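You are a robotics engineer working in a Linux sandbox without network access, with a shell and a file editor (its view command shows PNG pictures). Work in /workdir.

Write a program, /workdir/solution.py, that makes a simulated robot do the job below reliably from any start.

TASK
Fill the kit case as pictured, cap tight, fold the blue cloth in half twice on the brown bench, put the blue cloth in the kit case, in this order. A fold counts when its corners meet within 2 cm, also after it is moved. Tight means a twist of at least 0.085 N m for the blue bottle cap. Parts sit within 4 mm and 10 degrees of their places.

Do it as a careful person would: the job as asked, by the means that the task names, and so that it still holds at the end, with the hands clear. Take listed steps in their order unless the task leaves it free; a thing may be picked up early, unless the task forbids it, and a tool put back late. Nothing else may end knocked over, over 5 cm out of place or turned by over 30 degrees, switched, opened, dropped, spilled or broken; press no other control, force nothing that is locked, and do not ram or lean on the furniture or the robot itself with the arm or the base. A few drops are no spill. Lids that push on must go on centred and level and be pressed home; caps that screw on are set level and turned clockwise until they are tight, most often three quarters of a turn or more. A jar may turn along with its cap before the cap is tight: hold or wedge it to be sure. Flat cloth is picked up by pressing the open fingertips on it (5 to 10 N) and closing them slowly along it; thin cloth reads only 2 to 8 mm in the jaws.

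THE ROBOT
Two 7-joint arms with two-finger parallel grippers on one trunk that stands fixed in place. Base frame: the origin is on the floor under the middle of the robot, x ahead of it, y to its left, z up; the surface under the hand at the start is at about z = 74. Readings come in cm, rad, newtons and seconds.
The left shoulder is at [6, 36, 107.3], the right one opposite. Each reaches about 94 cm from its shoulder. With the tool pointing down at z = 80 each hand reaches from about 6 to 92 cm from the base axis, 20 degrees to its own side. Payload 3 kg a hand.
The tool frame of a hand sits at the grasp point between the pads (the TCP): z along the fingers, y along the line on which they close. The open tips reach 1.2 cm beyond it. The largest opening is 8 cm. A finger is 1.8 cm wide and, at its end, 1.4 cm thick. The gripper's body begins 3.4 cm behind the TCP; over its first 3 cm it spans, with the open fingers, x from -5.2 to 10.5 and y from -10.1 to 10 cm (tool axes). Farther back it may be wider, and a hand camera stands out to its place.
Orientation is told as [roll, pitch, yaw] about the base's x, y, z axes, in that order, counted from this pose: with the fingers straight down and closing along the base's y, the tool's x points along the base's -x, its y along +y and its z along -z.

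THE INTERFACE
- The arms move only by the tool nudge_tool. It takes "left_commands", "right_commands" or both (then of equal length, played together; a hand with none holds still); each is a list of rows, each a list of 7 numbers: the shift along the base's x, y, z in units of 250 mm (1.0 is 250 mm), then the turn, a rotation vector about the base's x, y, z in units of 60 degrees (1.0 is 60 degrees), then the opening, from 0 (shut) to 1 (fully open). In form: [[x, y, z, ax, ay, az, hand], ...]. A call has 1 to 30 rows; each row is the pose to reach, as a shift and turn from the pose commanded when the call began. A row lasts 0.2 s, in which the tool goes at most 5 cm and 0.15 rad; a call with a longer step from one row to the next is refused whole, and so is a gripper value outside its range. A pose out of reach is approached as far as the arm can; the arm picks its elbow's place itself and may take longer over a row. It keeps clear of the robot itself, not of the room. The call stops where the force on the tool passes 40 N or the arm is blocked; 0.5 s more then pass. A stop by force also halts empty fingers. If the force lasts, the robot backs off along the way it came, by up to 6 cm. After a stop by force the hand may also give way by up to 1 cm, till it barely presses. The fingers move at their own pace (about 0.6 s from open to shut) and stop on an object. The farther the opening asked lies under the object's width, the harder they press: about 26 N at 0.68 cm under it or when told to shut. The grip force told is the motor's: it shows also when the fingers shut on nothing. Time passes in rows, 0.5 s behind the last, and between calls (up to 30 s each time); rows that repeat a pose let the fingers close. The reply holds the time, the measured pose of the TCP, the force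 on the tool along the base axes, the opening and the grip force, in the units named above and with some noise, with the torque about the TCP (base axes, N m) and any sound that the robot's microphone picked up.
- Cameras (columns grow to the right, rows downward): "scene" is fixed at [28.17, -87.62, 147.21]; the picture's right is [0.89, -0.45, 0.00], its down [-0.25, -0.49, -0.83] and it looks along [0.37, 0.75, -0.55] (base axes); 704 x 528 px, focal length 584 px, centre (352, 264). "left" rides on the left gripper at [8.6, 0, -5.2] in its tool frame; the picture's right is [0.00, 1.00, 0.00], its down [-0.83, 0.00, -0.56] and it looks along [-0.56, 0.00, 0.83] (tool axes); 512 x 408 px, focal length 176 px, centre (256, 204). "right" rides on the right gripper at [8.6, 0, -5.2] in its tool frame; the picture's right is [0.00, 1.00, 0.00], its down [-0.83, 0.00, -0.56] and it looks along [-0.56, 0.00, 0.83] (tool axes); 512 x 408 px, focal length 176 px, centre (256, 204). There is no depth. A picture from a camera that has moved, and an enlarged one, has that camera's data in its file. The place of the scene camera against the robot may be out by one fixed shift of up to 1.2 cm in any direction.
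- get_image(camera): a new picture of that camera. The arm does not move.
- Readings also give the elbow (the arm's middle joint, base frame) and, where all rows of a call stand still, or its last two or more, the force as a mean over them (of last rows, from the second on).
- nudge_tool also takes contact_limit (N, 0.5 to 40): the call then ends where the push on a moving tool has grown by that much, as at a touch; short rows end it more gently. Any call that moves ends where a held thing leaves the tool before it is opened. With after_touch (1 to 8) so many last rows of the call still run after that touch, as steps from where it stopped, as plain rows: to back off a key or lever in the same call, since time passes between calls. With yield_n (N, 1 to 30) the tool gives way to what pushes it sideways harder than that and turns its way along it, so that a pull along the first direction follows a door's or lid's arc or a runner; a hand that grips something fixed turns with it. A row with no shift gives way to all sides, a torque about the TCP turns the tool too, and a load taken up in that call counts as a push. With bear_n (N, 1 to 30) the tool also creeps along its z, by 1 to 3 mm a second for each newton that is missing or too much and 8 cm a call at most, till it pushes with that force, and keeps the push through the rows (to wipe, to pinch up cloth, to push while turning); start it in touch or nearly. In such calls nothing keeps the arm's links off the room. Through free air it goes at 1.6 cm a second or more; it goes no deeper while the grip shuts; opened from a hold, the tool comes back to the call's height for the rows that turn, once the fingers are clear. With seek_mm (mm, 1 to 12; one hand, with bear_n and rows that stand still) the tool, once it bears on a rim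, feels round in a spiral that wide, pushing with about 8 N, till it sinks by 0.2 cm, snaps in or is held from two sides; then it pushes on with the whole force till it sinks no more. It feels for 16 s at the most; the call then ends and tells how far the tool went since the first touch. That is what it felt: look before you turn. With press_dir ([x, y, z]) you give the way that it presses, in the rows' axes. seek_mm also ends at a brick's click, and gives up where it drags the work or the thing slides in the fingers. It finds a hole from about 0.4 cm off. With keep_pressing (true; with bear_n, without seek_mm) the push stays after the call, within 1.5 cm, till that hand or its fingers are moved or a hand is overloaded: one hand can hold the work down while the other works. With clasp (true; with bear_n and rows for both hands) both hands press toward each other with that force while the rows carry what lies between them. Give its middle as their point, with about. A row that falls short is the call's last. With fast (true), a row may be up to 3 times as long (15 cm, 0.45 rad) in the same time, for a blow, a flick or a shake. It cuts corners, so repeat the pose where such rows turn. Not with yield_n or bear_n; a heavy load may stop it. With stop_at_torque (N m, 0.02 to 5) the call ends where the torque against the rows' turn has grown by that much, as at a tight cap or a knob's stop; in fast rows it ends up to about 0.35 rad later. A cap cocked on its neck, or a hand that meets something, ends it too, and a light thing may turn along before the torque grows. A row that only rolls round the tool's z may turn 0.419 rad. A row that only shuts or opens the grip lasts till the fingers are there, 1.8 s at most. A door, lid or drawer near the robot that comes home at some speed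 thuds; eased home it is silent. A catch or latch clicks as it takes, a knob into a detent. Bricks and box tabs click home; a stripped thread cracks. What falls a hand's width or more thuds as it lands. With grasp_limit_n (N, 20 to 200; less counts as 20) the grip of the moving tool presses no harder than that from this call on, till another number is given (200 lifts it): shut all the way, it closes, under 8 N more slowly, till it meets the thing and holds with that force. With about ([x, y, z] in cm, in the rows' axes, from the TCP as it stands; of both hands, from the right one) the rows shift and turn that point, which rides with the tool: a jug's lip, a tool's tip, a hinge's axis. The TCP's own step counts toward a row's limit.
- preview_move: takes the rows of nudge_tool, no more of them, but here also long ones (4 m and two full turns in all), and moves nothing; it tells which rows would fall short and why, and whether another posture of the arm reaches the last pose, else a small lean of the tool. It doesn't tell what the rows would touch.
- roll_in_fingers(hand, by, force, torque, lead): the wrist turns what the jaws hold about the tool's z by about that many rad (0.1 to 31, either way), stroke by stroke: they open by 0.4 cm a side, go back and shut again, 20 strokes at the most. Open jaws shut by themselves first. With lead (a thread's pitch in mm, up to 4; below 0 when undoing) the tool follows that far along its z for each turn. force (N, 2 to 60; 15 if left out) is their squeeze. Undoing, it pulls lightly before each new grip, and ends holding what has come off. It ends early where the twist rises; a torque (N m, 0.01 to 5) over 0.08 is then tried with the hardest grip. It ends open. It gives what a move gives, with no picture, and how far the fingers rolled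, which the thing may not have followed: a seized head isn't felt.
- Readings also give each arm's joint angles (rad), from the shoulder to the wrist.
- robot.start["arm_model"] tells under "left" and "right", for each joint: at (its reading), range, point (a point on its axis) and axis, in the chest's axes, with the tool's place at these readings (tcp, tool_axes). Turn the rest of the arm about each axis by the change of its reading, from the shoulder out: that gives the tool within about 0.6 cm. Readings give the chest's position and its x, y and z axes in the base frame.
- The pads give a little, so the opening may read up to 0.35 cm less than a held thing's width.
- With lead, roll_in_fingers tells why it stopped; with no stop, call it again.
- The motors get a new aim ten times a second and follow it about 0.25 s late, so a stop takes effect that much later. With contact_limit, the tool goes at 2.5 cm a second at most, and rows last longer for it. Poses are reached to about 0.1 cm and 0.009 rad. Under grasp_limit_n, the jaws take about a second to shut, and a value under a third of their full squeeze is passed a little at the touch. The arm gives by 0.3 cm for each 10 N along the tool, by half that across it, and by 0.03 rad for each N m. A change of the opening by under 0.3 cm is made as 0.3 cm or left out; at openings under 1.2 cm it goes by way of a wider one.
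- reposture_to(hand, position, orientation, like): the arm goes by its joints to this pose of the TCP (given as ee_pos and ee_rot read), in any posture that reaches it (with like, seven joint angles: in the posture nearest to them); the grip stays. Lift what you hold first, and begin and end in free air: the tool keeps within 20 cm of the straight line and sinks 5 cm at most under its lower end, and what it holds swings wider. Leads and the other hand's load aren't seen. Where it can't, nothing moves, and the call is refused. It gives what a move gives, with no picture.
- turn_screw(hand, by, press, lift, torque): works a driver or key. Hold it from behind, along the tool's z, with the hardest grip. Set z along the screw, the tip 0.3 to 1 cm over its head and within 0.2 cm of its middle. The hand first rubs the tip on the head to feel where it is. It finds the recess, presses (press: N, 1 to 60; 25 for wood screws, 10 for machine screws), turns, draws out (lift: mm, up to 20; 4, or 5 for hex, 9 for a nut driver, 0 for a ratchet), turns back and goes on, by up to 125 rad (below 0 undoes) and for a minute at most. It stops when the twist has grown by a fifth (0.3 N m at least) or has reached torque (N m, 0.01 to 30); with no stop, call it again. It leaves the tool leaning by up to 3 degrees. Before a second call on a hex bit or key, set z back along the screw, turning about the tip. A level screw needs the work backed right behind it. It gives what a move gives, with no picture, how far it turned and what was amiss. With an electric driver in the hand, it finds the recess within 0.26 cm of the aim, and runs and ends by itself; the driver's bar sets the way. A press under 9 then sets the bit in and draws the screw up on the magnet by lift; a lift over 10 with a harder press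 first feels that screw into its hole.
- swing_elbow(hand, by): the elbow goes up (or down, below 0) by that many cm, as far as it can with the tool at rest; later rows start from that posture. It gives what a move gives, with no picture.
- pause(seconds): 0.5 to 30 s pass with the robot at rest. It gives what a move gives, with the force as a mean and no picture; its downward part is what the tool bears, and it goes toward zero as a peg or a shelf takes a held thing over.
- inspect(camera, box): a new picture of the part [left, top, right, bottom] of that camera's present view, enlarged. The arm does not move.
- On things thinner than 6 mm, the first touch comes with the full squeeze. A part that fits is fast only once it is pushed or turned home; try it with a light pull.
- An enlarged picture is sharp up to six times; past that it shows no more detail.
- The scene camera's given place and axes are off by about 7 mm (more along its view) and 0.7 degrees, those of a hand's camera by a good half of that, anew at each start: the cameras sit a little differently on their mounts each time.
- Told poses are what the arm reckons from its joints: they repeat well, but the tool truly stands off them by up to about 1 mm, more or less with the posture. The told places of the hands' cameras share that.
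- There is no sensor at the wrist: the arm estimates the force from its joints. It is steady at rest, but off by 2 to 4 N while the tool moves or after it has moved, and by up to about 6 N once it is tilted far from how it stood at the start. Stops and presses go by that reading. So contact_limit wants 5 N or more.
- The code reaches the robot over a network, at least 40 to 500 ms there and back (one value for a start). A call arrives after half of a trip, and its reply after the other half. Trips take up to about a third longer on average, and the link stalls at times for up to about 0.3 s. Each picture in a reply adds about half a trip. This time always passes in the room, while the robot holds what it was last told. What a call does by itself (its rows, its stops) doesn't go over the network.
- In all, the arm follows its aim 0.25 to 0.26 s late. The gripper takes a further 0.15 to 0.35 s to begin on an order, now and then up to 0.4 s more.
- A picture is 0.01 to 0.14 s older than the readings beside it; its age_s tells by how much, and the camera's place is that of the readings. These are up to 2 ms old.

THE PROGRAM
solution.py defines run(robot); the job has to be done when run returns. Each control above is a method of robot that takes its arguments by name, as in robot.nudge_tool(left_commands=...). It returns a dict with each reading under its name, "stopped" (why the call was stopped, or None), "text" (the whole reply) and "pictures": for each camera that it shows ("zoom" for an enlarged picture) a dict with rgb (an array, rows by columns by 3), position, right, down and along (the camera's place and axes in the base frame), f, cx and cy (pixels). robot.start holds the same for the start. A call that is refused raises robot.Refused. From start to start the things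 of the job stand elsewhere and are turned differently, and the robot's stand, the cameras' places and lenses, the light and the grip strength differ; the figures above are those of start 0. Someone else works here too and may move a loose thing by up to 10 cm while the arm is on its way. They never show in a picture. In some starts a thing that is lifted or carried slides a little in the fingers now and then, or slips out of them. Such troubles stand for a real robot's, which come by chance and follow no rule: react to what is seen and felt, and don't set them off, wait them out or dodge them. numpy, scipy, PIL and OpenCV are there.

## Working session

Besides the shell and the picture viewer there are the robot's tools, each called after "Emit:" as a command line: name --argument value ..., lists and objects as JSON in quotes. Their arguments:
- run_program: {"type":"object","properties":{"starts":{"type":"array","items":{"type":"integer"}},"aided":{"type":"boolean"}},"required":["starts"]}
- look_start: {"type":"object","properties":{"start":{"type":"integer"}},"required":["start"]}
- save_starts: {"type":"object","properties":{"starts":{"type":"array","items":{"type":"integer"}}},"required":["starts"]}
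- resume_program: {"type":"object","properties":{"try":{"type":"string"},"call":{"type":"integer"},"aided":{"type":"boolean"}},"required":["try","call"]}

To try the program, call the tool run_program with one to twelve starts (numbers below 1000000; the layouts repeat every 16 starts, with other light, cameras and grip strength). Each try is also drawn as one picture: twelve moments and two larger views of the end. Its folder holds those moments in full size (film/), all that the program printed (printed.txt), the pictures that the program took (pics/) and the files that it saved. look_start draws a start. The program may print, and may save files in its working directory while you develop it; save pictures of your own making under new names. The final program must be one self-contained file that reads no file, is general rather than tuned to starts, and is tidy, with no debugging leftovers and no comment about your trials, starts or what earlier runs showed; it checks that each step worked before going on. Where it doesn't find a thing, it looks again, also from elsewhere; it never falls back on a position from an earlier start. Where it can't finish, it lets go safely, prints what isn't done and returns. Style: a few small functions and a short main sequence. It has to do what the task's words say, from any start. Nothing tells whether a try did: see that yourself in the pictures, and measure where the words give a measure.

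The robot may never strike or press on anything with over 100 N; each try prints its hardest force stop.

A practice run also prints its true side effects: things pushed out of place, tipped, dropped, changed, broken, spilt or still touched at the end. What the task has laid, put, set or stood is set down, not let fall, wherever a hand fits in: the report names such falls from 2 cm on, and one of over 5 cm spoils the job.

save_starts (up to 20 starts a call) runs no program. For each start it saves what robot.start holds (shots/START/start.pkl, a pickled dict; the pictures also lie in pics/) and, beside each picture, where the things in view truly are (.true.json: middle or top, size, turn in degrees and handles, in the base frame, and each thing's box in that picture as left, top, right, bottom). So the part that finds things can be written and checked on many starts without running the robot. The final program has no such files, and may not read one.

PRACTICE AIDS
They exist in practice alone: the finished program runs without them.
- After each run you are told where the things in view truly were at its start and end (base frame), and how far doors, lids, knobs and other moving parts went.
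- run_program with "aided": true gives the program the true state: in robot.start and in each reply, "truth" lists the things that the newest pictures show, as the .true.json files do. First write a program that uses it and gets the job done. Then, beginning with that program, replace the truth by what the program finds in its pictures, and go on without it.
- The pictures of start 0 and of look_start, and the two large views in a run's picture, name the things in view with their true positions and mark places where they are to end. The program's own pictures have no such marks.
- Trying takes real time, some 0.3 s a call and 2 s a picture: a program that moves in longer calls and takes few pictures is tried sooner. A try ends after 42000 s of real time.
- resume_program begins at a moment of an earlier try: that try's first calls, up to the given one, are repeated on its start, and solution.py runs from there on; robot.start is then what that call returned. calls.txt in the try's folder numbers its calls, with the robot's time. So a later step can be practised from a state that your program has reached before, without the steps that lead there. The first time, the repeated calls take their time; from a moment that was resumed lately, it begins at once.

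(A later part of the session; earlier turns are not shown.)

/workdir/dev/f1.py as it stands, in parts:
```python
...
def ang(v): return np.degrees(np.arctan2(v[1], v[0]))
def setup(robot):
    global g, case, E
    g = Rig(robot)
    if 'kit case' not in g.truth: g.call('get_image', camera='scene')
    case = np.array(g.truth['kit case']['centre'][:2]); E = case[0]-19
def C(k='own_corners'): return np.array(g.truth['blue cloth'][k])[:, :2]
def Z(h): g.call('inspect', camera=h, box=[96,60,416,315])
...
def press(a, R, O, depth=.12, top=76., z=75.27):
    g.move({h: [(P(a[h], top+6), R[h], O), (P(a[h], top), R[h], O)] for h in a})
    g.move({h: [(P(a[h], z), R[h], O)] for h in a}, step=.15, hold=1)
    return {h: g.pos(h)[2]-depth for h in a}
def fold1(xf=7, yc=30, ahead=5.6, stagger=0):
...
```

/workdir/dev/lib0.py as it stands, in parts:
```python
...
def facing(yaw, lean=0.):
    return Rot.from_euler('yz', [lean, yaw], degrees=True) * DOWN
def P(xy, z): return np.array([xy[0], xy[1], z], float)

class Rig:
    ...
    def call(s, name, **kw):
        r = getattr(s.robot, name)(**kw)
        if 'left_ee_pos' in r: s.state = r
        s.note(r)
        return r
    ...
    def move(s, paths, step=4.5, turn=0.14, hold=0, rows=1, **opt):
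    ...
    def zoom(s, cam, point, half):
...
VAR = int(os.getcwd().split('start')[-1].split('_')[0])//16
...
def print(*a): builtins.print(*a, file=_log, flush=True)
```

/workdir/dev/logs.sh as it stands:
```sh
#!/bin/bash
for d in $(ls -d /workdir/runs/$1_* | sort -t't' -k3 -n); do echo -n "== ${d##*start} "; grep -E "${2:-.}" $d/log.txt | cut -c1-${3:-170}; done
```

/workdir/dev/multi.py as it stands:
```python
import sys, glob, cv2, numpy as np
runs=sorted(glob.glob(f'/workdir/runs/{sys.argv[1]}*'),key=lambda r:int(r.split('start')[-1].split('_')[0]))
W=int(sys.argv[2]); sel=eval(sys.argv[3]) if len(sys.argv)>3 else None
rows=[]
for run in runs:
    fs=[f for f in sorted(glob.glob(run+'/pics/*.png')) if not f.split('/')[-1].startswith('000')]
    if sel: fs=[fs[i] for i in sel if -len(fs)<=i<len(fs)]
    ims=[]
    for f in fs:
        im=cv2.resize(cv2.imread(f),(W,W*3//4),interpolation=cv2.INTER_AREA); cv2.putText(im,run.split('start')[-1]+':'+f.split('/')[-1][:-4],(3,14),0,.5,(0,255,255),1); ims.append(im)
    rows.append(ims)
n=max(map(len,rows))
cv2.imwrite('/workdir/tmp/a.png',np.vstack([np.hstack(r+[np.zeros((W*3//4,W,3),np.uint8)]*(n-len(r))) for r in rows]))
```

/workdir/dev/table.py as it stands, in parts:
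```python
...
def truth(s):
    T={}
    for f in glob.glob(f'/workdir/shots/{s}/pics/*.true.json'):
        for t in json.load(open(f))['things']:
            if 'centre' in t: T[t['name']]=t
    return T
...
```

View /workdir/tmp/a.png

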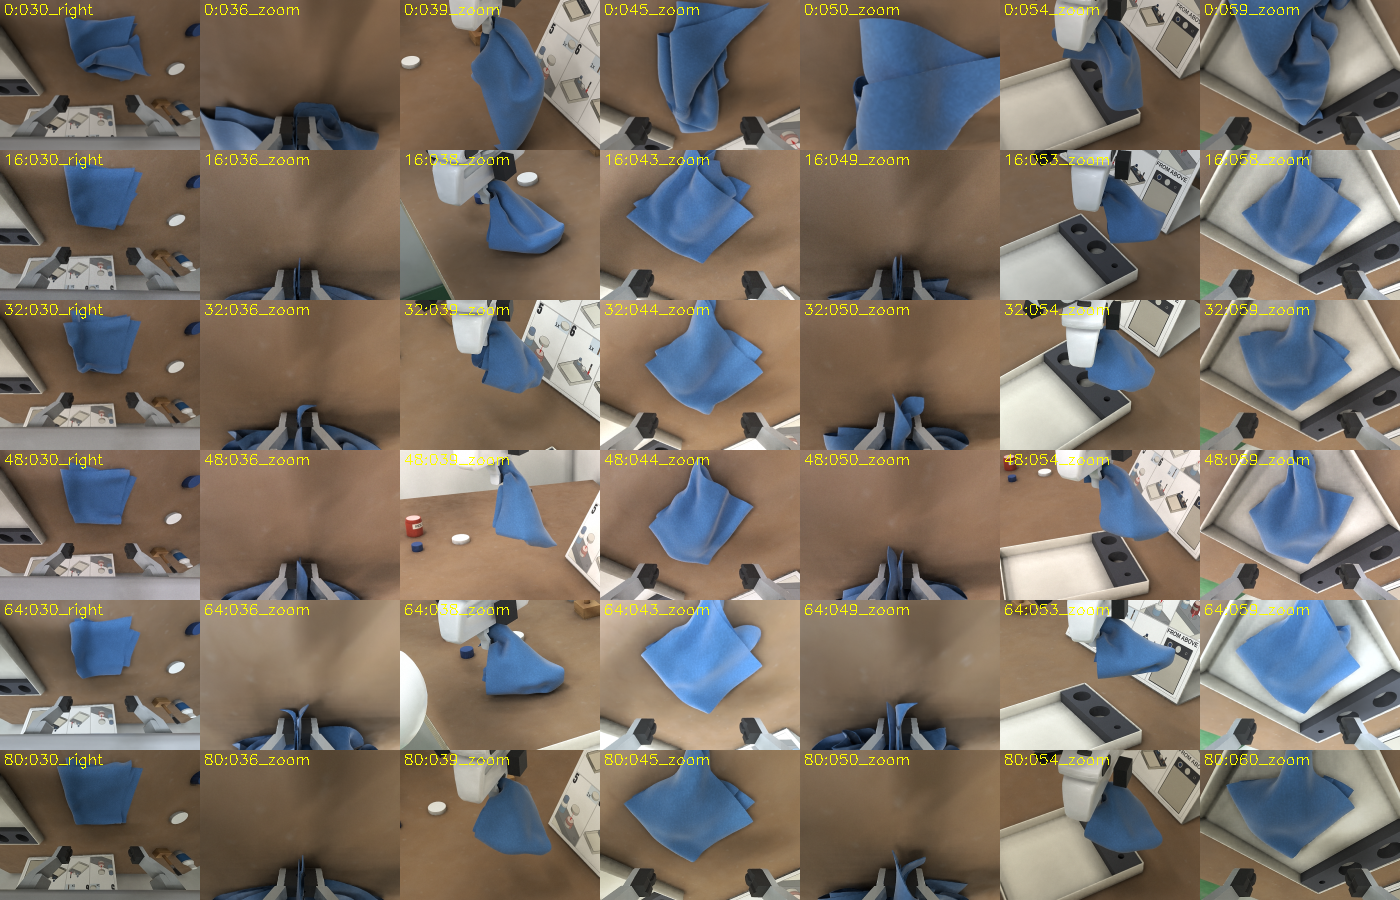

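```bash
cd /workdir/dev; cat > f5.py <<'EOF'
def S2(tag):
    t = g.truth['blue cloth']; c = np.array(t['own_corners'])[[3, 0, 1, 2]]; d = c[1:]-c[0]
    print(tag, 'x', *['%4.1f' % v for v in d[:, 0]], ' y', *['%4.1f' % v for v in d[:, 1]], ' z', *['%3.1f' % v for v in d[:, 2]], 'top %.1f' % (t['top_z']-74), t['lies_open'], 'SP %.1f' % max(np.linalg.norm(p-q) for p in c for q in c))
def side(): g.call('inspect', camera='left', box=[116,20,396,230])
def flip(s=7.5, O=5, phi=10, tilt=2.5, sweep=.6, more=0):
    h = 'right'
    c = C(); v = c[0]+c[3]-c[1]-c[2]; v /= np.linalg.norm(v); u = np.array([v[1], -v[0]]); y = ang(u)
    print('f1err', (c[0]-c[3]).round(1), (c[1]-c[2]).round(1))
    end = min(c[1]@v, c[2]@v); edge = c.mean(0)@u
    R = lambda f: Rot.from_rotvec(-P(u, 0)*np.radians(f))*facing(y)
    a = (edge+s)*u+(end-.4+O/2)*v
    M = (edge+s)*u+(c.mean(0)@v)*v
    g.move({'left': [(P((E+15, 55), 100), facing(0), 8)], h: [(P(a, 88), facing(y), O)]})
    z = press({h: a}, {h: R(-tilt)}, O, .2, z=75.25)[h]
    g.move({h: [(P(a, z), None, O)]+[(P(a+v*O/2*k/10, z), None, O*(1-k/10)) for k in range(1, 11)]}, hold=3); print('shut', g.state[h+'_width']); Z(h)
    r0 = 15.15-(O-.4)
    def at(t, rr, f):
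        t = np.radians(t)
        return (P(M-v*rr*np.cos(t), 74.4+rr*np.sin(t))-1.25*R(f).apply([0, 0, 1]), R(f), 0)
    g.move({h: [at(t, r0-.5, f) for t, f in ((15, 0), (30, 0), (50, 0), (70, 0), (90, 0), (110, 10), (130, 25))]}, step=1.5)
    g.zoom('scene', P(M, 78), 16)
    g.move({h: [at(t, r0-.5+more, f) for t, f in ((150, 25), (165, 20), (176, phi))]}, step=1.5); Z(h)
    p, _ = g.aim[h]; lo = 75.6+sweep
    g.move({h: [(p+P(v*2, .2), R(0), 4)]}, rows=4, hold=2); Z(h); S2('open ')
    g.move({h: [(P(p[:2]+2*v, lo), None, 4), (P(p[:2]+v*(O+4), lo), None, 4)]}, step=.8)
    g.move({h: [(P(p[:2]+v*(O+4), 82), None, 4), (P(M+7*v+3*u, 86), facing(y), 8)]}, step=2); Z(h); S2('swept')
EOF
cat > e10.py <<'EOF'
def run(robot):
    setup(robot)
    print('variant', VARS[VAR])
    if fold1(xf=9, yc=28): flip(*VARS[VAR])
VARS = [(7, 5), (7, 6.5), (9, 5), (9, 6.5), (11, 5), (8, 8)]
EOF
cat lib0.py f1.py f2.py f5.py e10.py > ../solution.py
```

```text
(no output)
```

Emit:
run_program --starts '[0,16,32,48,64,80]' --aided true

```text
start 0: the program ran to its end; ended at 53 s after 25 calls; force stops 0; side effects: none; picture: runs/024_start0/film.png
truly, at the start (base frame, cm): silver dip bottle middle [71.6, 45.4, 77.6], turned 162.0 degrees; red polish pot middle [42.6, 40.7, 76.1], turned 57.0 degrees; round brush middle [70.7, 36.8, 79.2], turned 89.0 degrees; blue bottle cap middle [42.3, 31.1, 74.8], turned 29.0 degrees; white pot lid middle [52.6, 33.1, 74.5], turned 79.0 degrees; blue cloth middle [51.8, 6.5, 74.0], its own corners [[35.5, 21.6, 74.1], [36.8, -8.7, 74.1], [67.1, -8.0, 74.1], [65.9, 22.2, 74.1]], 100% lying open; brown bench top [64.0, 8.0, 74.0], turned -90.0 degrees; kit case top [46.0, -22.0, 74.4], turned -90.0 degrees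; brush block middle [70.7, 36.8, 75.2], turned -91.0 degrees; kit case middle [49.0, -22.0, 75.5], turned -90.0 degrees
truly, at the end (base frame, cm): silver dip bottle middle [71.6, 45.4, 77.6], turned 162.0 degrees; red polish pot middle [42.6, 40.7, 76.1], turned 57.0 degrees; round brush middle [70.7, 36.8, 79.2], turned 89.0 degrees; blue bottle cap middle [42.3, 31.1, 74.8], turned 29.0 degrees; white pot lid middle [52.6, 33.1, 74.5], turned 79.0 degrees; blue cloth middle [46.3, 6.0, 74.2], its own corners [[39.1, 21.3, 74.1], [39.1, -7.8, 74.1], [39.4, -9.0, 74.1], [40.0, 21.2, 74.1]], 52% lying open; brown bench top [64.0, 8.0, 74.0], turned -90.0 degrees; kit case top [46.0, -22.2, 74.4], turned -90.0 degrees; brush block middle [70.7, 36.8, 75.2], turned -91.0 degrees; kit case middle [49.0, -22.2, 75.5], turned -90.0 degrees; care kit leaflet middle [84.4, -3.9, 87.3], turned -85.0 degrees

start 16: the program ran to its end; ended at 49 s after 25 calls; force stops 2, the hardest at 115 N; side effects: none; picture: runs/024_start16/film.png
truly, at the start (base frame, cm): silver dip bottle middle [71.6, 45.4, 77.6], turned 162.0 degrees; red polish pot middle [42.6, 40.7, 76.1], turned 57.0 degrees; round brush middle [70.7, 36.8, 79.2], turned 89.0 degrees; blue bottle cap middle [42.3, 31.1, 74.8], turned 29.0 degrees; white pot lid middle [52.6, 33.1, 74.5], turned 79.0 degrees; blue cloth middle [51.8, 6.5, 74.0], its own corners [[35.5, 21.6, 74.1], [36.8, -8.7, 74.1], [67.1, -8.0, 74.1], [65.9, 22.2, 74.1]], 100% lying open; brown bench top [64.0, 8.0, 74.0], turned -90.0 degrees; kit case top [46.0, -22.0, 74.4], turned -90.0 degrees; care kit leaflet middle [84.4, -3.9, 87.3], turned -85.0 degrees; kit case middle [49.0, -22.0, 75.5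], turned -90.0 degrees; brush block middle [70.7, 36.8, 75.2], turned -91.0 degrees
truly, at the end (base frame, cm): silver dip bottle middle [71.6, 45.4, 77.6], turned 162.0 degrees; red polish pot middle [42.6, 40.7, 76.1], turned 57.0 degrees; round brush middle [70.7, 36.8, 79.2], turned 89.0 degrees; blue bottle cap middle [42.3, 31.1, 74.8], turned 29.0 degrees; white pot lid middle [52.6, 33.1, 74.5], turned 79.0 degrees; blue cloth middle [48.2, 5.3, 74.2], its own corners [[40.5, 19.9, 74.1], [42.2, -9.6, 74.2], [40.9, -9.4, 74.1], [41.5, 20.8, 74.1]], 53% lying open; brown bench top [64.0, 8.0, 74.0], turned -90.0 degrees; kit case top [46.3, -22.7, 74.4], turned -88.0 degrees; brush block middle [70.7, 36.8, 75.2], turned -91.0 degrees; care kit leaflet middle [84.4, -3.9, 87.3], turned -85.0 degrees; kit case middle [49.3, -22.6, 75.5], turned -88.0 degrees

start 32: the program ran to its end; ended at 53 s after 25 calls; force stops 0; side effects: none; picture: runs/024_start32/film.png
truly, at the start (base frame, cm): silver dip bottle middle [71.6, 45.4, 77.6], turned 162.0 degrees; red polish pot middle [42.6, 40.7, 76.1], turned 57.0 degrees; round brush middle [70.7, 36.8, 79.2], turned 89.0 degrees; blue bottle cap middle [42.3, 31.1, 74.8], turned 29.0 degrees; white pot lid middle [52.6, 33.1, 74.5], turned 79.0 degrees; blue cloth middle [51.8, 6.5, 74.0], its own corners [[35.5, 21.6, 74.1], [36.8, -8.7, 74.1], [67.1, -8.0, 74.1], [65.9, 22.2, 74.1]], 100% lying open; brown bench top [64.0, 8.0, 74.0], turned -90.0 degrees; kit case top [46.0, -22.0, 74.4], turned -90.0 degrees; brush block middle [70.7, 36.8, 75.2], turned -91.0 degrees; kit case middle [49.0, -22.0, 75.5], turned -90.0 degrees
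truly, at the end (base frame, cm): silver dip bottle middle [71.6, 45.4, 77.6], turned 162.0 degrees; round brush middle [70.7, 36.8, 79.2], turned 89.0 degrees; blue bottle cap middle [42.3, 31.1, 74.8], turned 29.0 degrees; white pot lid middle [52.6, 33.1, 74.5], turned 79.0 degrees; blue cloth middle [46.7, 5.7, 74.2], its own corners [[40.2, 21.2, 74.1], [39.7, -8.4, 74.2], [39.2, -9.3, 74.1], [39.6, 21.0, 74.1]], 55% lying open; brown bench top [64.0, 8.0, 74.0], turned -90.0 degrees; kit case top [46.1, -22.5, 74.4], turned -89.0 degrees; brush block middle [70.7, 36.8, 75.2], turned -91.0 degrees; care kit leaflet middle [84.4, -3.9, 87.3], turned -85.0 degrees; kit case middle [49.1, -22.4, 75.5], turned -89.0 degrees

start 48: the program ran to its end; ended at 56 s after 25 calls; force stops 1, the hardest at 144 N; side effects: none; picture: runs/024_start48/film.png
truly, at the start (base frame, cm): silver dip bottle middle [71.6, 45.4, 77.6], turned 162.0 degrees; red polish pot middle [42.6, 40.7, 76.1], turned 57.0 degrees; round brush middle [70.7, 36.8, 79.2], turned 89.0 degrees; blue bottle cap middle [42.3, 31.1, 74.8], turned 29.0 degrees; white pot lid middle [52.6, 33.1, 74.5], turned 79.0 degrees; blue cloth middle [51.8, 6.5, 74.0], its own corners [[35.5, 21.6, 74.1], [36.8, -8.7, 74.1], [67.1, -8.0, 74.1], [65.9, 22.2, 74.1]], 100% lying open; brown bench top [64.0, 8.0, 74.0], turned -90.0 degrees; kit case top [46.0, -22.0, 74.4], turned -90.0 degrees; care kit leaflet middle [84.4, -3.9, 87.3], turned -85.0 degrees; brush block middle [70.7, 36.8, 75.2], turned -91.0 degrees; kit case middle [49.0, -22.0, 75.5], turned -90.0 degrees
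truly, at the end (base frame, cm): silver dip bottle middle [71.6, 45.4, 77.6], turned 162.0 degrees; red polish pot middle [42.6, 40.7, 76.1], turned 57.0 degrees; round brush middle [70.7, 36.8, 79.2], turned 89.0 degrees; blue bottle cap middle [42.3, 31.1, 74.8], turned 29.0 degrees; white pot lid middle [52.6, 33.1, 74.5], turned 79.0 degrees; blue cloth middle [46.5, 5.5, 74.2], its own corners [[38.7, 20.3, 74.1], [39.7, -9.2, 74.2], [39.5, -9.3, 74.1], [40.0, 21.0, 74.1]], 52% lying open; brown bench top [64.0, 8.0, 74.0], turned -90.0 degrees; kit case top [46.1, -22.3, 74.4], turned -89.0 degrees; brush block middle [70.7, 36.8, 75.2], turned -91.0 degrees; care kit leaflet middle [84.4, -3.9, 87.3], turned -85.0 degrees; kit case middle [49.1, -22.3, 75.5], turned -89.0 degrees

start 64: the program ran to its end; ended at 50 s after 25 calls; force stops 2, the hardest at 51 N; side effects: none; picture: runs/024_start64/film.png
truly, at the start (base frame, cm): silver dip bottle middle [71.6, 45.4, 77.6], turned 162.0 degrees; red polish pot middle [42.6, 40.7, 76.1], turned 57.0 degrees; round brush middle [70.7, 36.8, 79.2], turned 89.0 degrees; blue bottle cap middle [42.3, 31.1, 74.8], turned 29.0 degrees; white pot lid middle [52.6, 33.1, 74.5], turned 79.0 degrees; blue cloth middle [51.8, 6.5, 74.0], its own corners [[35.5, 21.6, 74.1], [36.8, -8.7, 74.1], [67.1, -8.0, 74.1], [65.9, 22.2, 74.1]], 100% lying open; brown bench top [64.0, 8.0, 74.0], turned -90.0 degrees; kit case top [46.0, -22.0, 74.4], turned -90.0 degrees; kit case middle [49.0, -22.0, 75.5], turned -90.0 degrees; care kit leaflet middle [84.4, -3.9, 87.3], turned -85.0 degrees; brush block middle [70.7, 36.8, 75.2], turned -91.0 degrees
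truly, at the end (base frame, cm): silver dip bottle middle [71.6, 45.4, 77.6], turned 162.0 degrees; red polish pot middle [42.6, 40.7, 76.1], turned 57.0 degrees; round brush middle [70.7, 36.8, 79.2], turned 89.0 degrees; blue bottle cap middle [42.3, 31.1, 74.8], turned 29.0 degrees; white pot lid middle [52.6, 33.1, 74.5], turned 79.0 degrees; blue cloth middle [47.1, 5.8, 74.2], its own corners [[40.7, 21.3, 74.3], [40.0, -8.1, 74.2], [39.4, -9.2, 74.1], [40.1, 21.1, 74.1]], 54% lying open; brown bench top [64.0, 8.0, 74.0], turned -90.0 degrees; kit case top [46.0, -22.3, 74.4], turned -90.0 degrees; brush block middle [70.7, 36.8, 75.2], turned -91.0 degrees; care kit leaflet middle [84.4, -3.9, 87.3], turned -85.0 degrees; kit case middle [49.0, -22.3, 75.5], turned -90.0 degrees

start 80: the program ran to its end; ended at 54 s after 25 calls; force stops 1, the hardest at 108 N; side effects: none; picture: runs/024_start80/film.png
truly, at the start (base frame, cm): silver dip bottle middle [71.6, 45.4, 77.6], turned 162.0 degrees; red polish pot middle [42.6, 40.7, 76.1], turned 57.0 degrees; round brush middle [70.7, 36.8, 79.2], turned 89.0 degrees; blue bottle cap middle [42.3, 31.1, 74.8], turned 29.0 degrees; white pot lid middle [52.6, 33.1, 74.5], turned 79.0 degrees; blue cloth middle [51.8, 6.5, 74.0], its own corners [[35.5, 21.6, 74.1], [36.8, -8.7, 74.1], [67.1, -8.0, 74.1], [65.9, 22.2, 74.1]], 100% lying open; brown bench top [64.0, 8.0, 74.0], turned -90.0 degrees; kit case top [46.0, -22.0, 74.4], turned -90.0 degrees; brush block middle [70.7, 36.8, 75.2], turned -91.0 degrees; care kit leaflet middle [84.4, -3.9, 87.3], turned -85.0 degrees; kit case middle [49.0, -22.0, 75.5], turned -90.0 degrees
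truly, at the end (base frame, cm): silver dip bottle middle [71.6, 45.4, 77.6], turned 162.0 degrees; red polish pot middle [42.6, 40.7, 76.1], turned 57.0 degrees; round brush middle [70.7, 36.8, 79.2], turned 89.0 degrees; blue bottle cap middle [42.3, 31.1, 74.8], turned 29.0 degrees; white pot lid middle [52.6, 33.1, 74.5], turned 79.0 degrees; blue cloth middle [46.6, 5.6, 74.2], its own corners [[39.2, 20.4, 74.1], [40.4, -9.3, 74.1], [39.3, -9.1, 74.1], [40.2, 21.2, 74.1]], 53% lying open; brown bench top [64.0, 8.0, 74.0], turned -90.0 degrees; kit case top [46.1, -22.4, 74.4], turned -89.0 degrees; brush block middle [70.7, 36.8, 75.2], turned -91.0 degrees; care kit leaflet middle [84.4, -3.9, 87.3], turned -85.0 degrees; kit case middle [49.1, -22.3, 75.5], turned -89.0 degrees
```

```bash
cd /workdir; dev/logs.sh 024 "variant|f1err|shut|open|swept|STOP" 200; python3 dev/multi.py 024 280 [-5,-4,-3,-2,-1]
```

```text
== 0 variant (7, 5)
f1err [-0.9  0.1] [-0.7  1. ]
shut 0.0
open  x -0.9 -0.9 -0.6  y  0.1 -29.0 -30.2  z 0.0 0.0 0.0 top 1.9 0.52 SP 30.3
swept x -0.9 -0.9 -0.6  y  0.1 -29.0 -30.2  z 0.0 0.0 0.0 top 1.9 0.52 SP 30.3
== 16 variant (7, 6.5)
STOP 11.3 stopped in row 1 (left hand): FORCE at 53 N (the readings are from after the stop); the commanded pose is now 
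f1err [-1.  -0.9] [ 1.3 -0.2]
STOP 29.7 stopped in row 4 (right hand): FORCE at 115 N (the readings are from after the stop); the commanded pose is no
shut 0.0
open  x -1.0  0.7 -0.6  y -0.9 -30.4 -30.2  z 0.0 0.1 0.0 top 1.9 0.53 SP 30.4
swept x -1.0  0.7 -0.6  y -0.9 -30.4 -30.2  z 0.0 0.1 0.0 top 1.9 0.53 SP 30.4
== 32 variant (9, 5)
f1err [0.6 0.2] [0.5 0.9]
shut 0.0
open  x  0.6  0.1 -0.4  y  0.2 -29.4 -30.3  z 0.0 0.1 0.0 top 1.5 0.55 SP 30.5
swept x  0.6  0.1 -0.4  y  0.2 -29.4 -30.3  z 0.0 0.1 0.0 top 1.5 0.55 SP 30.5
== 48 variant (9, 6.5)
f1err [-1.3 -0.7] [0.2 0.1]
STOP 33.1 stopped in row 4 (right hand): FORCE at 144 N (the readings are from after the stop); the commanded pose is no
shut 0.0
open  x -1.3 -0.3 -0.5  y -0.7 -30.2 -30.3  z 0.0 0.1 0.0 top 1.9 0.52 SP 30.3
swept x -1.3 -0.3 -0.5  y -0.7 -30.2 -30.3  z 0.0 0.1 0.0 top 1.9 0.52 SP 30.3
== 64 variant (11, 5)
f1err [0.6 0.2] [0.6 1.1]
STOP 29.6 stopped in row 4 (right hand): FORCE at 51 N (the readings are from after the stop); the commanded pose is now
STOP 33.0 stopped in row 15 (right hand): FORCE at 40 N (the readings are from after the stop); the commanded pose is no
shut 0.0
open  x  0.6 -0.1 -0.7  y  0.2 -29.2 -30.3  z 0.2 0.1 0.0 top 1.6 0.54 SP 30.5
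swept x  0.6 -0.1 -0.7  y  0.2 -29.2 -30.3  z 0.2 0.1 0.0 top 1.6 0.54 SP 30.5
== 80 variant (8, 8)
f1err [-1.  -0.8] [ 1.1 -0.2]
STOP 31.7 stopped in row 4 (right hand): FORCE at 108 N (the readings are from after the stop); the commanded pose is no
shut 0.0
open  x -1.0  0.2 -0.9  y -0.8 -30.5 -30.3  z 0.0 0.0 0.0 top 1.8 0.53 SP 30.5
swept x -1.0  0.2 -0.9  y -0.8 -30.5 -30.3  z 0.0 0.0 0.0 top 1.8 0.53 SP 30.5
```

View /workdir/tmp/a.png

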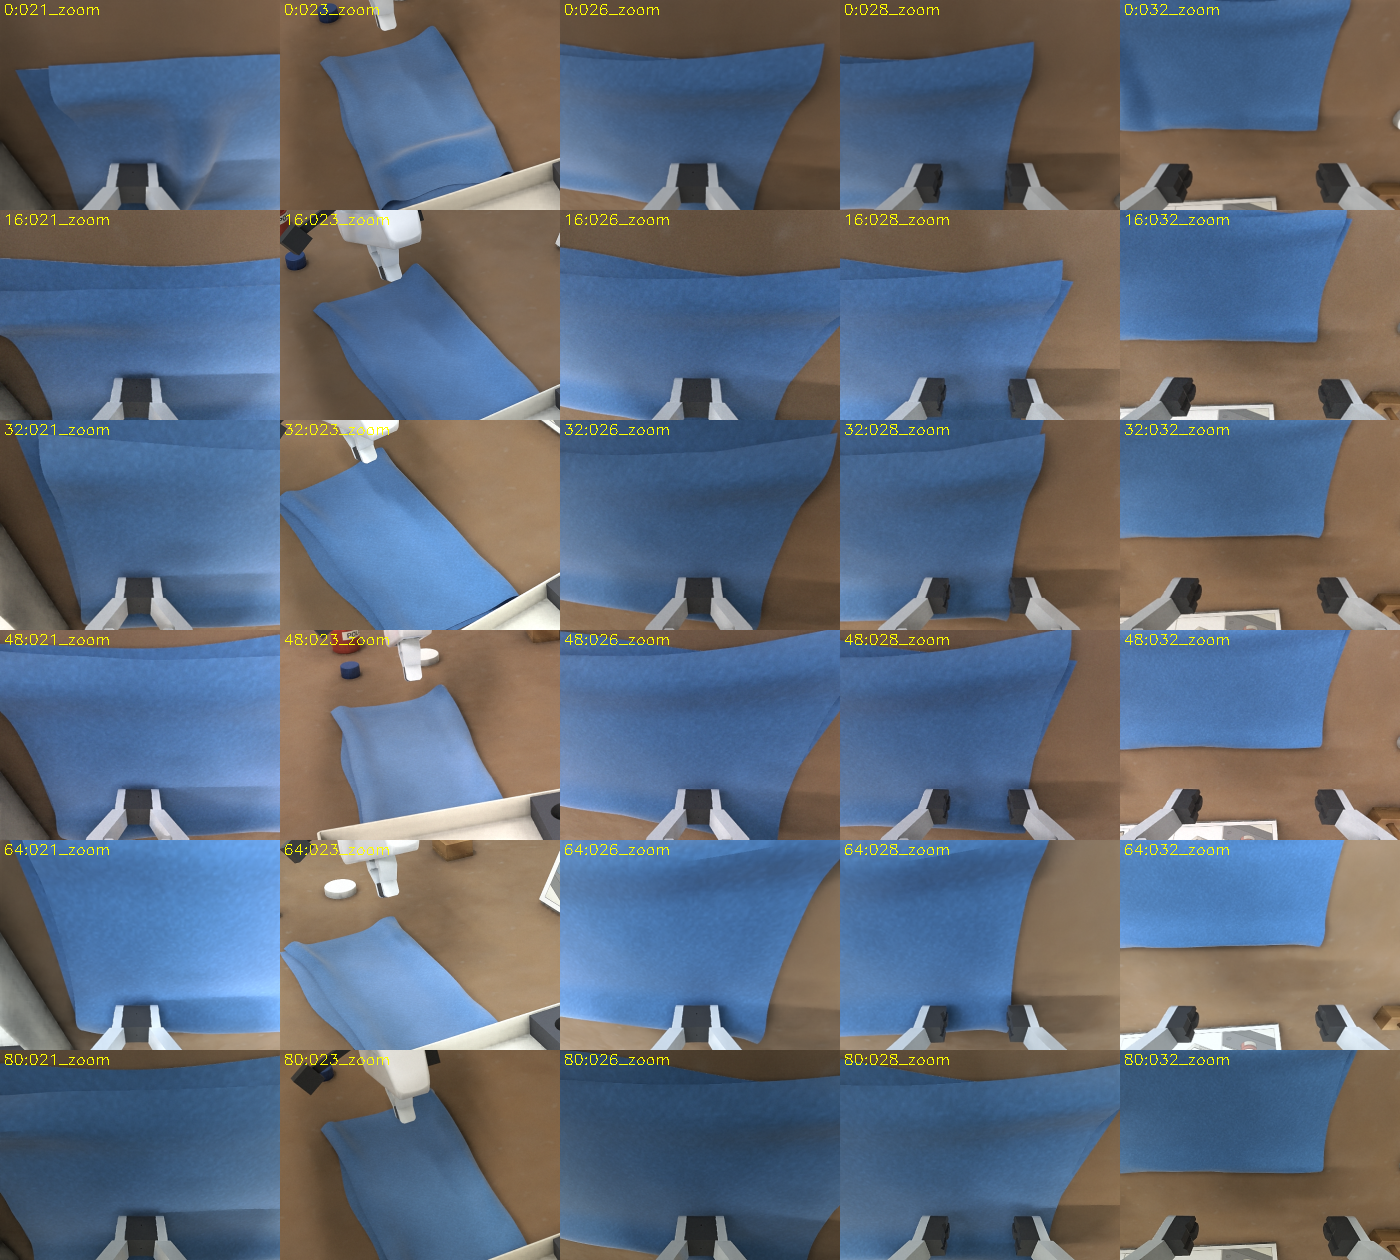

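```bash
cd /workdir/dev; sed -i 's/fold1(xf=9, yc=28)/fold1(xf=9, yc=32)/' e10.py
python3 - <<'EOF'
s=open('f1.py').read()
s=s.replace("""    g.move({h: [(P(a[h], top+6), R[h], O), (P(a[h], top), R[h], O)] for h in a})
""","""    g.move({h: [(P(a[h], top+k), R[h], O) for k in (6, 4, 3, 2, 1, 0)] for h in a})
""")
open('f1.py','w').write(s)
EOF
cat lib0.py f1.py f2.py f5.py e10.py > ../solution.py
```

```text
(no output)
```

Emit:
run_program --starts '[0,16,32,48,64,80]' --aided true

```text
start 0: the program ran to its end; ended at 55 s after 25 calls; force stops 0; side effects: none; picture: runs/025_start0/film.png
truly, at the start (base frame, cm): silver dip bottle middle [71.6, 45.4, 77.6], turned 162.0 degrees; red polish pot middle [42.6, 40.7, 76.1], turned 57.0 degrees; round brush middle [70.7, 36.8, 79.2], turned 89.0 degrees; blue bottle cap middle [42.3, 31.1, 74.8], turned 29.0 degrees; white pot lid middle [52.6, 33.1, 74.5], turned 79.0 degrees; blue cloth middle [51.8, 6.5, 74.0], its own corners [[35.5, 21.6, 74.1], [36.8, -8.7, 74.1], [67.1, -8.0, 74.1], [65.9, 22.2, 74.1]], 100% lying open; brown bench top [64.0, 8.0, 74.0], turned -90.0 degrees; kit case top [46.0, -22.0, 74.4], turned -90.0 degrees; brush block middle [70.7, 36.8, 75.2], turned -91.0 degrees; kit case middle [49.0, -22.0, 75.5], turned -90.0 degrees
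truly, at the end (base frame, cm): silver dip bottle middle [71.6, 45.4, 77.6], turned 162.0 degrees; red polish pot middle [42.6, 40.7, 76.1], turned 57.0 degrees; round brush middle [70.7, 36.8, 79.2], turned 89.0 degrees; blue bottle cap middle [42.3, 31.1, 74.8], turned 29.0 degrees; white pot lid middle [52.6, 33.1, 74.5], turned 79.0 degrees; blue cloth middle [46.6, 17.7, 74.4], its own corners [[39.2, 25.3, 74.1], [39.8, 25.2, 75.1], [40.0, 24.6, 75.1], [40.2, 25.2, 74.1]], 27% lying open; brown bench top [64.0, 8.0, 74.0], turned -90.0 degrees; kit case top [46.0, -22.0, 74.4], turned -90.0 degrees; brush block middle [70.7, 36.8, 75.2], turned -91.0 degrees; care kit leaflet middle [84.4, -3.9, 87.3], turned -85.0 degrees; kit case middle [49.0, -22.0, 75.5], turned -90.0 degrees

start 16: the program ran to its end; ended at 50 s after 25 calls; force stops 0; side effects: none; picture: runs/025_start16/film.png
truly, at the start (base frame, cm): silver dip bottle middle [71.6, 45.4, 77.6], turned 162.0 degrees; red polish pot middle [42.6, 40.7, 76.1], turned 57.0 degrees; round brush middle [70.7, 36.8, 79.2], turned 89.0 degrees; blue bottle cap middle [42.3, 31.1, 74.8], turned 29.0 degrees; white pot lid middle [52.6, 33.1, 74.5], turned 79.0 degrees; blue cloth middle [51.8, 6.5, 74.0], its own corners [[35.5, 21.6, 74.1], [36.8, -8.7, 74.1], [67.1, -8.0, 74.1], [65.9, 22.2, 74.1]], 100% lying open; brown bench top [64.0, 8.0, 74.0], turned -90.0 degrees; kit case top [46.0, -22.0, 74.4], turned -90.0 degrees; care kit leaflet middle [84.4, -3.9, 87.3], turned -85.0 degrees; kit case middle [49.0, -22.0, 75.5], turned -90.0 degrees; brush block middle [70.7, 36.8, 75.2], turned -91.0 degrees
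truly, at the end (base frame, cm): silver dip bottle middle [71.6, 45.4, 77.6], turned 162.0 degrees; red polish pot middle [42.6, 40.7, 76.1], turned 57.0 degrees; round brush middle [70.7, 36.8, 79.2], turned 89.0 degrees; blue bottle cap middle [42.3, 31.1, 74.8], turned 29.0 degrees; white pot lid middle [52.6, 33.1, 74.5], turned 79.0 degrees; blue cloth middle [46.9, 17.0, 74.5], its own corners [[40.3, 25.8, 74.1], [40.2, 22.8, 75.2], [40.0, 22.6, 75.3], [39.9, 25.4, 74.1]], 29% lying open; brown bench top [64.0, 8.0, 74.0], turned -90.0 degrees; kit case top [46.0, -22.0, 74.4], turned -90.0 degrees; brush block middle [70.7, 36.8, 75.2], turned -91.0 degrees; care kit leaflet middle [84.4, -3.9, 87.3], turned -85.0 degrees; kit case middle [49.0, -22.0, 75.5], turned -90.0 degrees

start 32: the program ran to its end; ended at 54 s after 25 calls; force stops 0; side effects: none; picture: runs/025_start32/film.png
truly, at the start (base frame, cm): silver dip bottle middle [71.6, 45.4, 77.6], turned 162.0 degrees; red polish pot middle [42.6, 40.7, 76.1], turned 57.0 degrees; round brush middle [70.7, 36.8, 79.2], turned 89.0 degrees; blue bottle cap middle [42.3, 31.1, 74.8], turned 29.0 degrees; white pot lid middle [52.6, 33.1, 74.5], turned 79.0 degrees; blue cloth middle [51.8, 6.5, 74.0], its own corners [[35.5, 21.6, 74.1], [36.8, -8.7, 74.1], [67.1, -8.0, 74.1], [65.9, 22.2, 74.1]], 100% lying open; brown bench top [64.0, 8.0, 74.0], turned -90.0 degrees; kit case top [46.0, -22.0, 74.4], turned -90.0 degrees; brush block middle [70.7, 36.8, 75.2], turned -91.0 degrees; kit case middle [49.0, -22.0, 75.5], turned -90.0 degrees
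truly, at the end (base frame, cm): silver dip bottle middle [71.6, 45.4, 77.6], turned 162.0 degrees; round brush middle [70.7, 36.8, 79.2], turned 89.0 degrees; blue bottle cap middle [42.3, 31.1, 74.8], turned 29.0 degrees; white pot lid middle [52.6, 33.1, 74.5], turned 79.0 degrees; blue cloth middle [46.1, 17.7, 74.4], its own corners [[38.1, 24.6, 74.1], [39.2, 25.0, 75.0], [39.7, 24.3, 74.9], [39.5, 25.1, 74.1]], 26% lying open; brown bench top [64.0, 8.0, 74.0], turned -90.0 degrees; kit case top [46.0, -22.0, 74.4], turned -90.0 degrees; brush block middle [70.7, 36.8, 75.2], turned -91.0 degrees; care kit leaflet middle [84.4, -3.9, 87.3], turned -85.0 degrees; kit case middle [49.0, -22.0, 75.5], turned -90.0 degrees

start 48: the program ran to its end; ended at 56 s after 25 calls; force stops 0; side effects: none; picture: runs/025_start48/film.png
truly, at the start (base frame, cm): silver dip bottle middle [71.6, 45.4, 77.6], turned 162.0 degrees; red polish pot middle [42.6, 40.7, 76.1], turned 57.0 degrees; round brush middle [70.7, 36.8, 79.2], turned 89.0 degrees; blue bottle cap middle [42.3, 31.1, 74.8], turned 29.0 degrees; white pot lid middle [52.6, 33.1, 74.5], turned 79.0 degrees; blue cloth middle [51.8, 6.5, 74.0], its own corners [[35.5, 21.6, 74.1], [36.8, -8.7, 74.1], [67.1, -8.0, 74.1], [65.9, 22.2, 74.1]], 100% lying open; brown bench top [64.0, 8.0, 74.0], turned -90.0 degrees; kit case top [46.0, -22.0, 74.4], turned -90.0 degrees; care kit leaflet middle [84.4, -3.9, 87.3], turned -85.0 degrees; brush block middle [70.7, 36.8, 75.2], turned -91.0 degrees; kit case middle [49.0, -22.0, 75.5], turned -90.0 degrees
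truly, at the end (base frame, cm): silver dip bottle middle [71.6, 45.4, 77.6], turned 162.0 degrees; red polish pot middle [42.6, 40.7, 76.1], turned 57.0 degrees; round brush middle [70.7, 36.8, 79.2], turned 89.0 degrees; blue bottle cap middle [42.3, 31.1, 74.8], turned 29.0 degrees; white pot lid middle [52.6, 33.1, 74.5], turned 79.0 degrees; blue cloth middle [46.5, 16.4, 74.4], its own corners [[38.7, 24.6, 74.1], [40.3, 22.9, 74.9], [40.5, 22.2, 75.0], [39.8, 25.0, 74.1]], 28% lying open; brown bench top [64.0, 8.0, 74.0], turned -90.0 degrees; kit case top [46.0, -22.0, 74.4], turned -90.0 degrees; brush block middle [70.7, 36.8, 75.2], turned -91.0 degrees; care kit leaflet middle [84.4, -3.9, 87.3], turned -85.0 degrees; kit case middle [49.0, -22.0, 75.5], turned -90.0 degrees

start 64: the program ran to its end; ended at 52 s after 25 calls; force stops 0; side effects: none; picture: runs/025_start64/film.png
truly, at the start (base frame, cm): silver dip bottle middle [71.6, 45.4, 77.6], turned 162.0 degrees; red polish pot middle [42.6, 40.7, 76.1], turned 57.0 degrees; round brush middle [70.7, 36.8, 79.2], turned 89.0 degrees; blue bottle cap middle [42.3, 31.1, 74.8], turned 29.0 degrees; white pot lid middle [52.6, 33.1, 74.5], turned 79.0 degrees; blue cloth middle [51.8, 6.5, 74.0], its own corners [[35.5, 21.6, 74.1], [36.8, -8.7, 74.1], [67.1, -8.0, 74.1], [65.9, 22.2, 74.1]], 100% lying open; brown bench top [64.0, 8.0, 74.0], turned -90.0 degrees; kit case top [46.0, -22.0, 74.4], turned -90.0 degrees; kit case middle [49.0, -22.0, 75.5], turned -90.0 degrees; care kit leaflet middle [84.4, -3.9, 87.3], turned -85.0 degrees; brush block middle [70.7, 36.8, 75.2], turned -91.0 degrees
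truly, at the end (base frame, cm): silver dip bottle middle [71.6, 45.4, 77.6], turned 162.0 degrees; red polish pot middle [42.6, 40.7, 76.1], turned 57.0 degrees; round brush middle [70.7, 36.8, 79.2], turned 89.0 degrees; blue bottle cap middle [42.3, 31.1, 74.8], turned 29.0 degrees; white pot lid middle [52.7, 33.4, 74.5], turned 76.0 degrees; blue cloth middle [47.3, 17.1, 74.6], its own corners [[38.4, 23.5, 74.1], [47.2, 17.0, 75.6], [46.0, 12.2, 75.4], [39.6, 24.4, 74.1]], 25% lying open; brown bench top [64.0, 8.0, 74.0], turned -90.0 degrees; kit case top [46.0, -22.0, 74.4], turned -90.0 degrees; brush block middle [70.7, 36.8, 75.2], turned -91.0 degrees; care kit leaflet middle [84.4, -3.9, 87.3], turned -85.0 degrees; kit case middle [49.0, -22.0, 75.5], turned -90.0 degrees

start 80: the program ran to its end; ended at 55 s after 25 calls; force stops 0; side effects: none; picture: runs/025_start80/film.png
truly, at the start (base frame, cm): silver dip bottle middle [71.6, 45.4, 77.6], turned 162.0 degrees; red polish pot middle [42.6, 40.7, 76.1], turned 57.0 degrees; round brush middle [70.7, 36.8, 79.2], turned 89.0 degrees; blue bottle cap middle [42.3, 31.1, 74.8], turned 29.0 degrees; white pot lid middle [52.6, 33.1, 74.5], turned 79.0 degrees; blue cloth middle [51.8, 6.5, 74.0], its own corners [[35.5, 21.6, 74.1], [36.8, -8.7, 74.1], [67.1, -8.0, 74.1], [65.9, 22.2, 74.1]], 100% lying open; brown bench top [64.0, 8.0, 74.0], turned -90.0 degrees; kit case top [46.0, -22.0, 74.4], turned -90.0 degrees; brush block middle [70.7, 36.8, 75.2], turned -91.0 degrees; care kit leaflet middle [84.4, -3.9, 87.3], turned -85.0 degrees; kit case middle [49.0, -22.0, 75.5], turned -90.0 degrees
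truly, at the end (base frame, cm): silver dip bottle middle [71.6, 45.4, 77.6], turned 162.0 degrees; red polish pot middle [42.6, 40.7, 76.1], turned 57.0 degrees; round brush middle [70.7, 36.8, 79.2], turned 89.0 degrees; blue bottle cap middle [42.3, 31.1, 74.8], turned 29.0 degrees; white pot lid middle [52.6, 33.1, 74.5], turned 79.0 degrees; blue cloth middle [46.2, 17.0, 74.4], its own corners [[38.3, 24.9, 74.1], [40.7, 24.9, 75.5], [39.6, 21.6, 75.5], [39.7, 25.5, 74.1]], 28% lying open; brown bench top [64.0, 8.0, 74.0], turned -90.0 degrees; kit case top [46.0, -22.0, 74.4], turned -90.0 degrees; brush block middle [70.7, 36.8, 75.2], turned -91.0 degrees; care kit leaflet middle [84.4, -3.9, 87.3], turned -85.0 degrees; kit case middle [49.0, -22.0, 75.5], turned -90.0 degrees
```

```bash
cd /workdir; dev/logs.sh 025 "variant|f1err|shut|open|swept|STOP" 200; python3 dev/multi.py 025 280 [-5,-4,-3,-2,-1]
```

```text
== 0 variant (7, 5)
f1err [-0.9 -0.1] [0.1 0.5]
shut 0.36
open  x -1.0 -0.3 -0.1  y  0.1  0.0 -0.7  z 0.0 1.1 1.1 top 2.9 0.27 SP 1.6
swept x -1.0 -0.4 -0.2  y  0.1  0.0 -0.6  z 0.0 1.0 1.0 top 2.8 0.27 SP 1.5
== 16 variant (7, 6.5)
f1err [0.5 0.2] [0.4 1.1]
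shut 0.38
open  x  0.4  0.4  0.2  y  0.4 -2.6 -2.8  z 0.0 1.4 1.4 top 3.1 0.29 SP 3.5
swept x  0.4  0.3  0.1  y  0.4 -2.6 -2.8  z 0.0 1.1 1.2 top 2.9 0.29 SP 3.4
== 32 variant (9, 5)
f1err [-1.  -0.5] [0.2 0. ]
shut 0.38
open  x -1.4 -0.2  0.2  y -0.5 -0.1 -0.8  z 0.0 1.0 0.8 top 3.2 0.26 SP 1.8
swept x -1.4 -0.3  0.2  y -0.5 -0.1 -0.8  z 0.0 0.9 0.8 top 3.2 0.26 SP 1.8
== 48 variant (9, 6.5)
f1err [-0.9 -0.6] [0.5 0.2]
shut 1.1
open  x -1.1  0.5  0.7  y -0.4 -2.1 -2.8  z 0.0 0.8 0.9 top 2.3 0.28 SP 3.1
swept x -1.1  0.5  0.7  y -0.4 -2.1 -2.8  z 0.0 0.8 0.9 top 2.3 0.28 SP 3.1
== 64 variant (11, 5)
f1err [-0.8 -0.7] [ 0.9 -0.1]
shut 0.25
open  x -1.2  5.6  6.0  y -0.9 -8.3 -12.4  z 0.0 1.7 1.4 top 3.0 0.25 SP 13.8
swept x -1.2  7.6  6.4  y -0.9 -7.4 -12.2  z 0.0 1.5 1.3 top 3.9 0.25 SP 13.8
== 80 variant (8, 8)
f1err [-1.1 -0.6] [ 0.9 -0.2]
shut 0.27
open  x -1.4  1.9  0.7  y -0.6 -3.8 -6.1  z 0.0 4.0 3.2 top 4.8 0.28 SP 6.9
swept x -1.4  1.0 -0.1  y -0.6 -0.6 -3.9  z 0.0 1.4 1.4 top 3.7 0.28 SP 4.1
```

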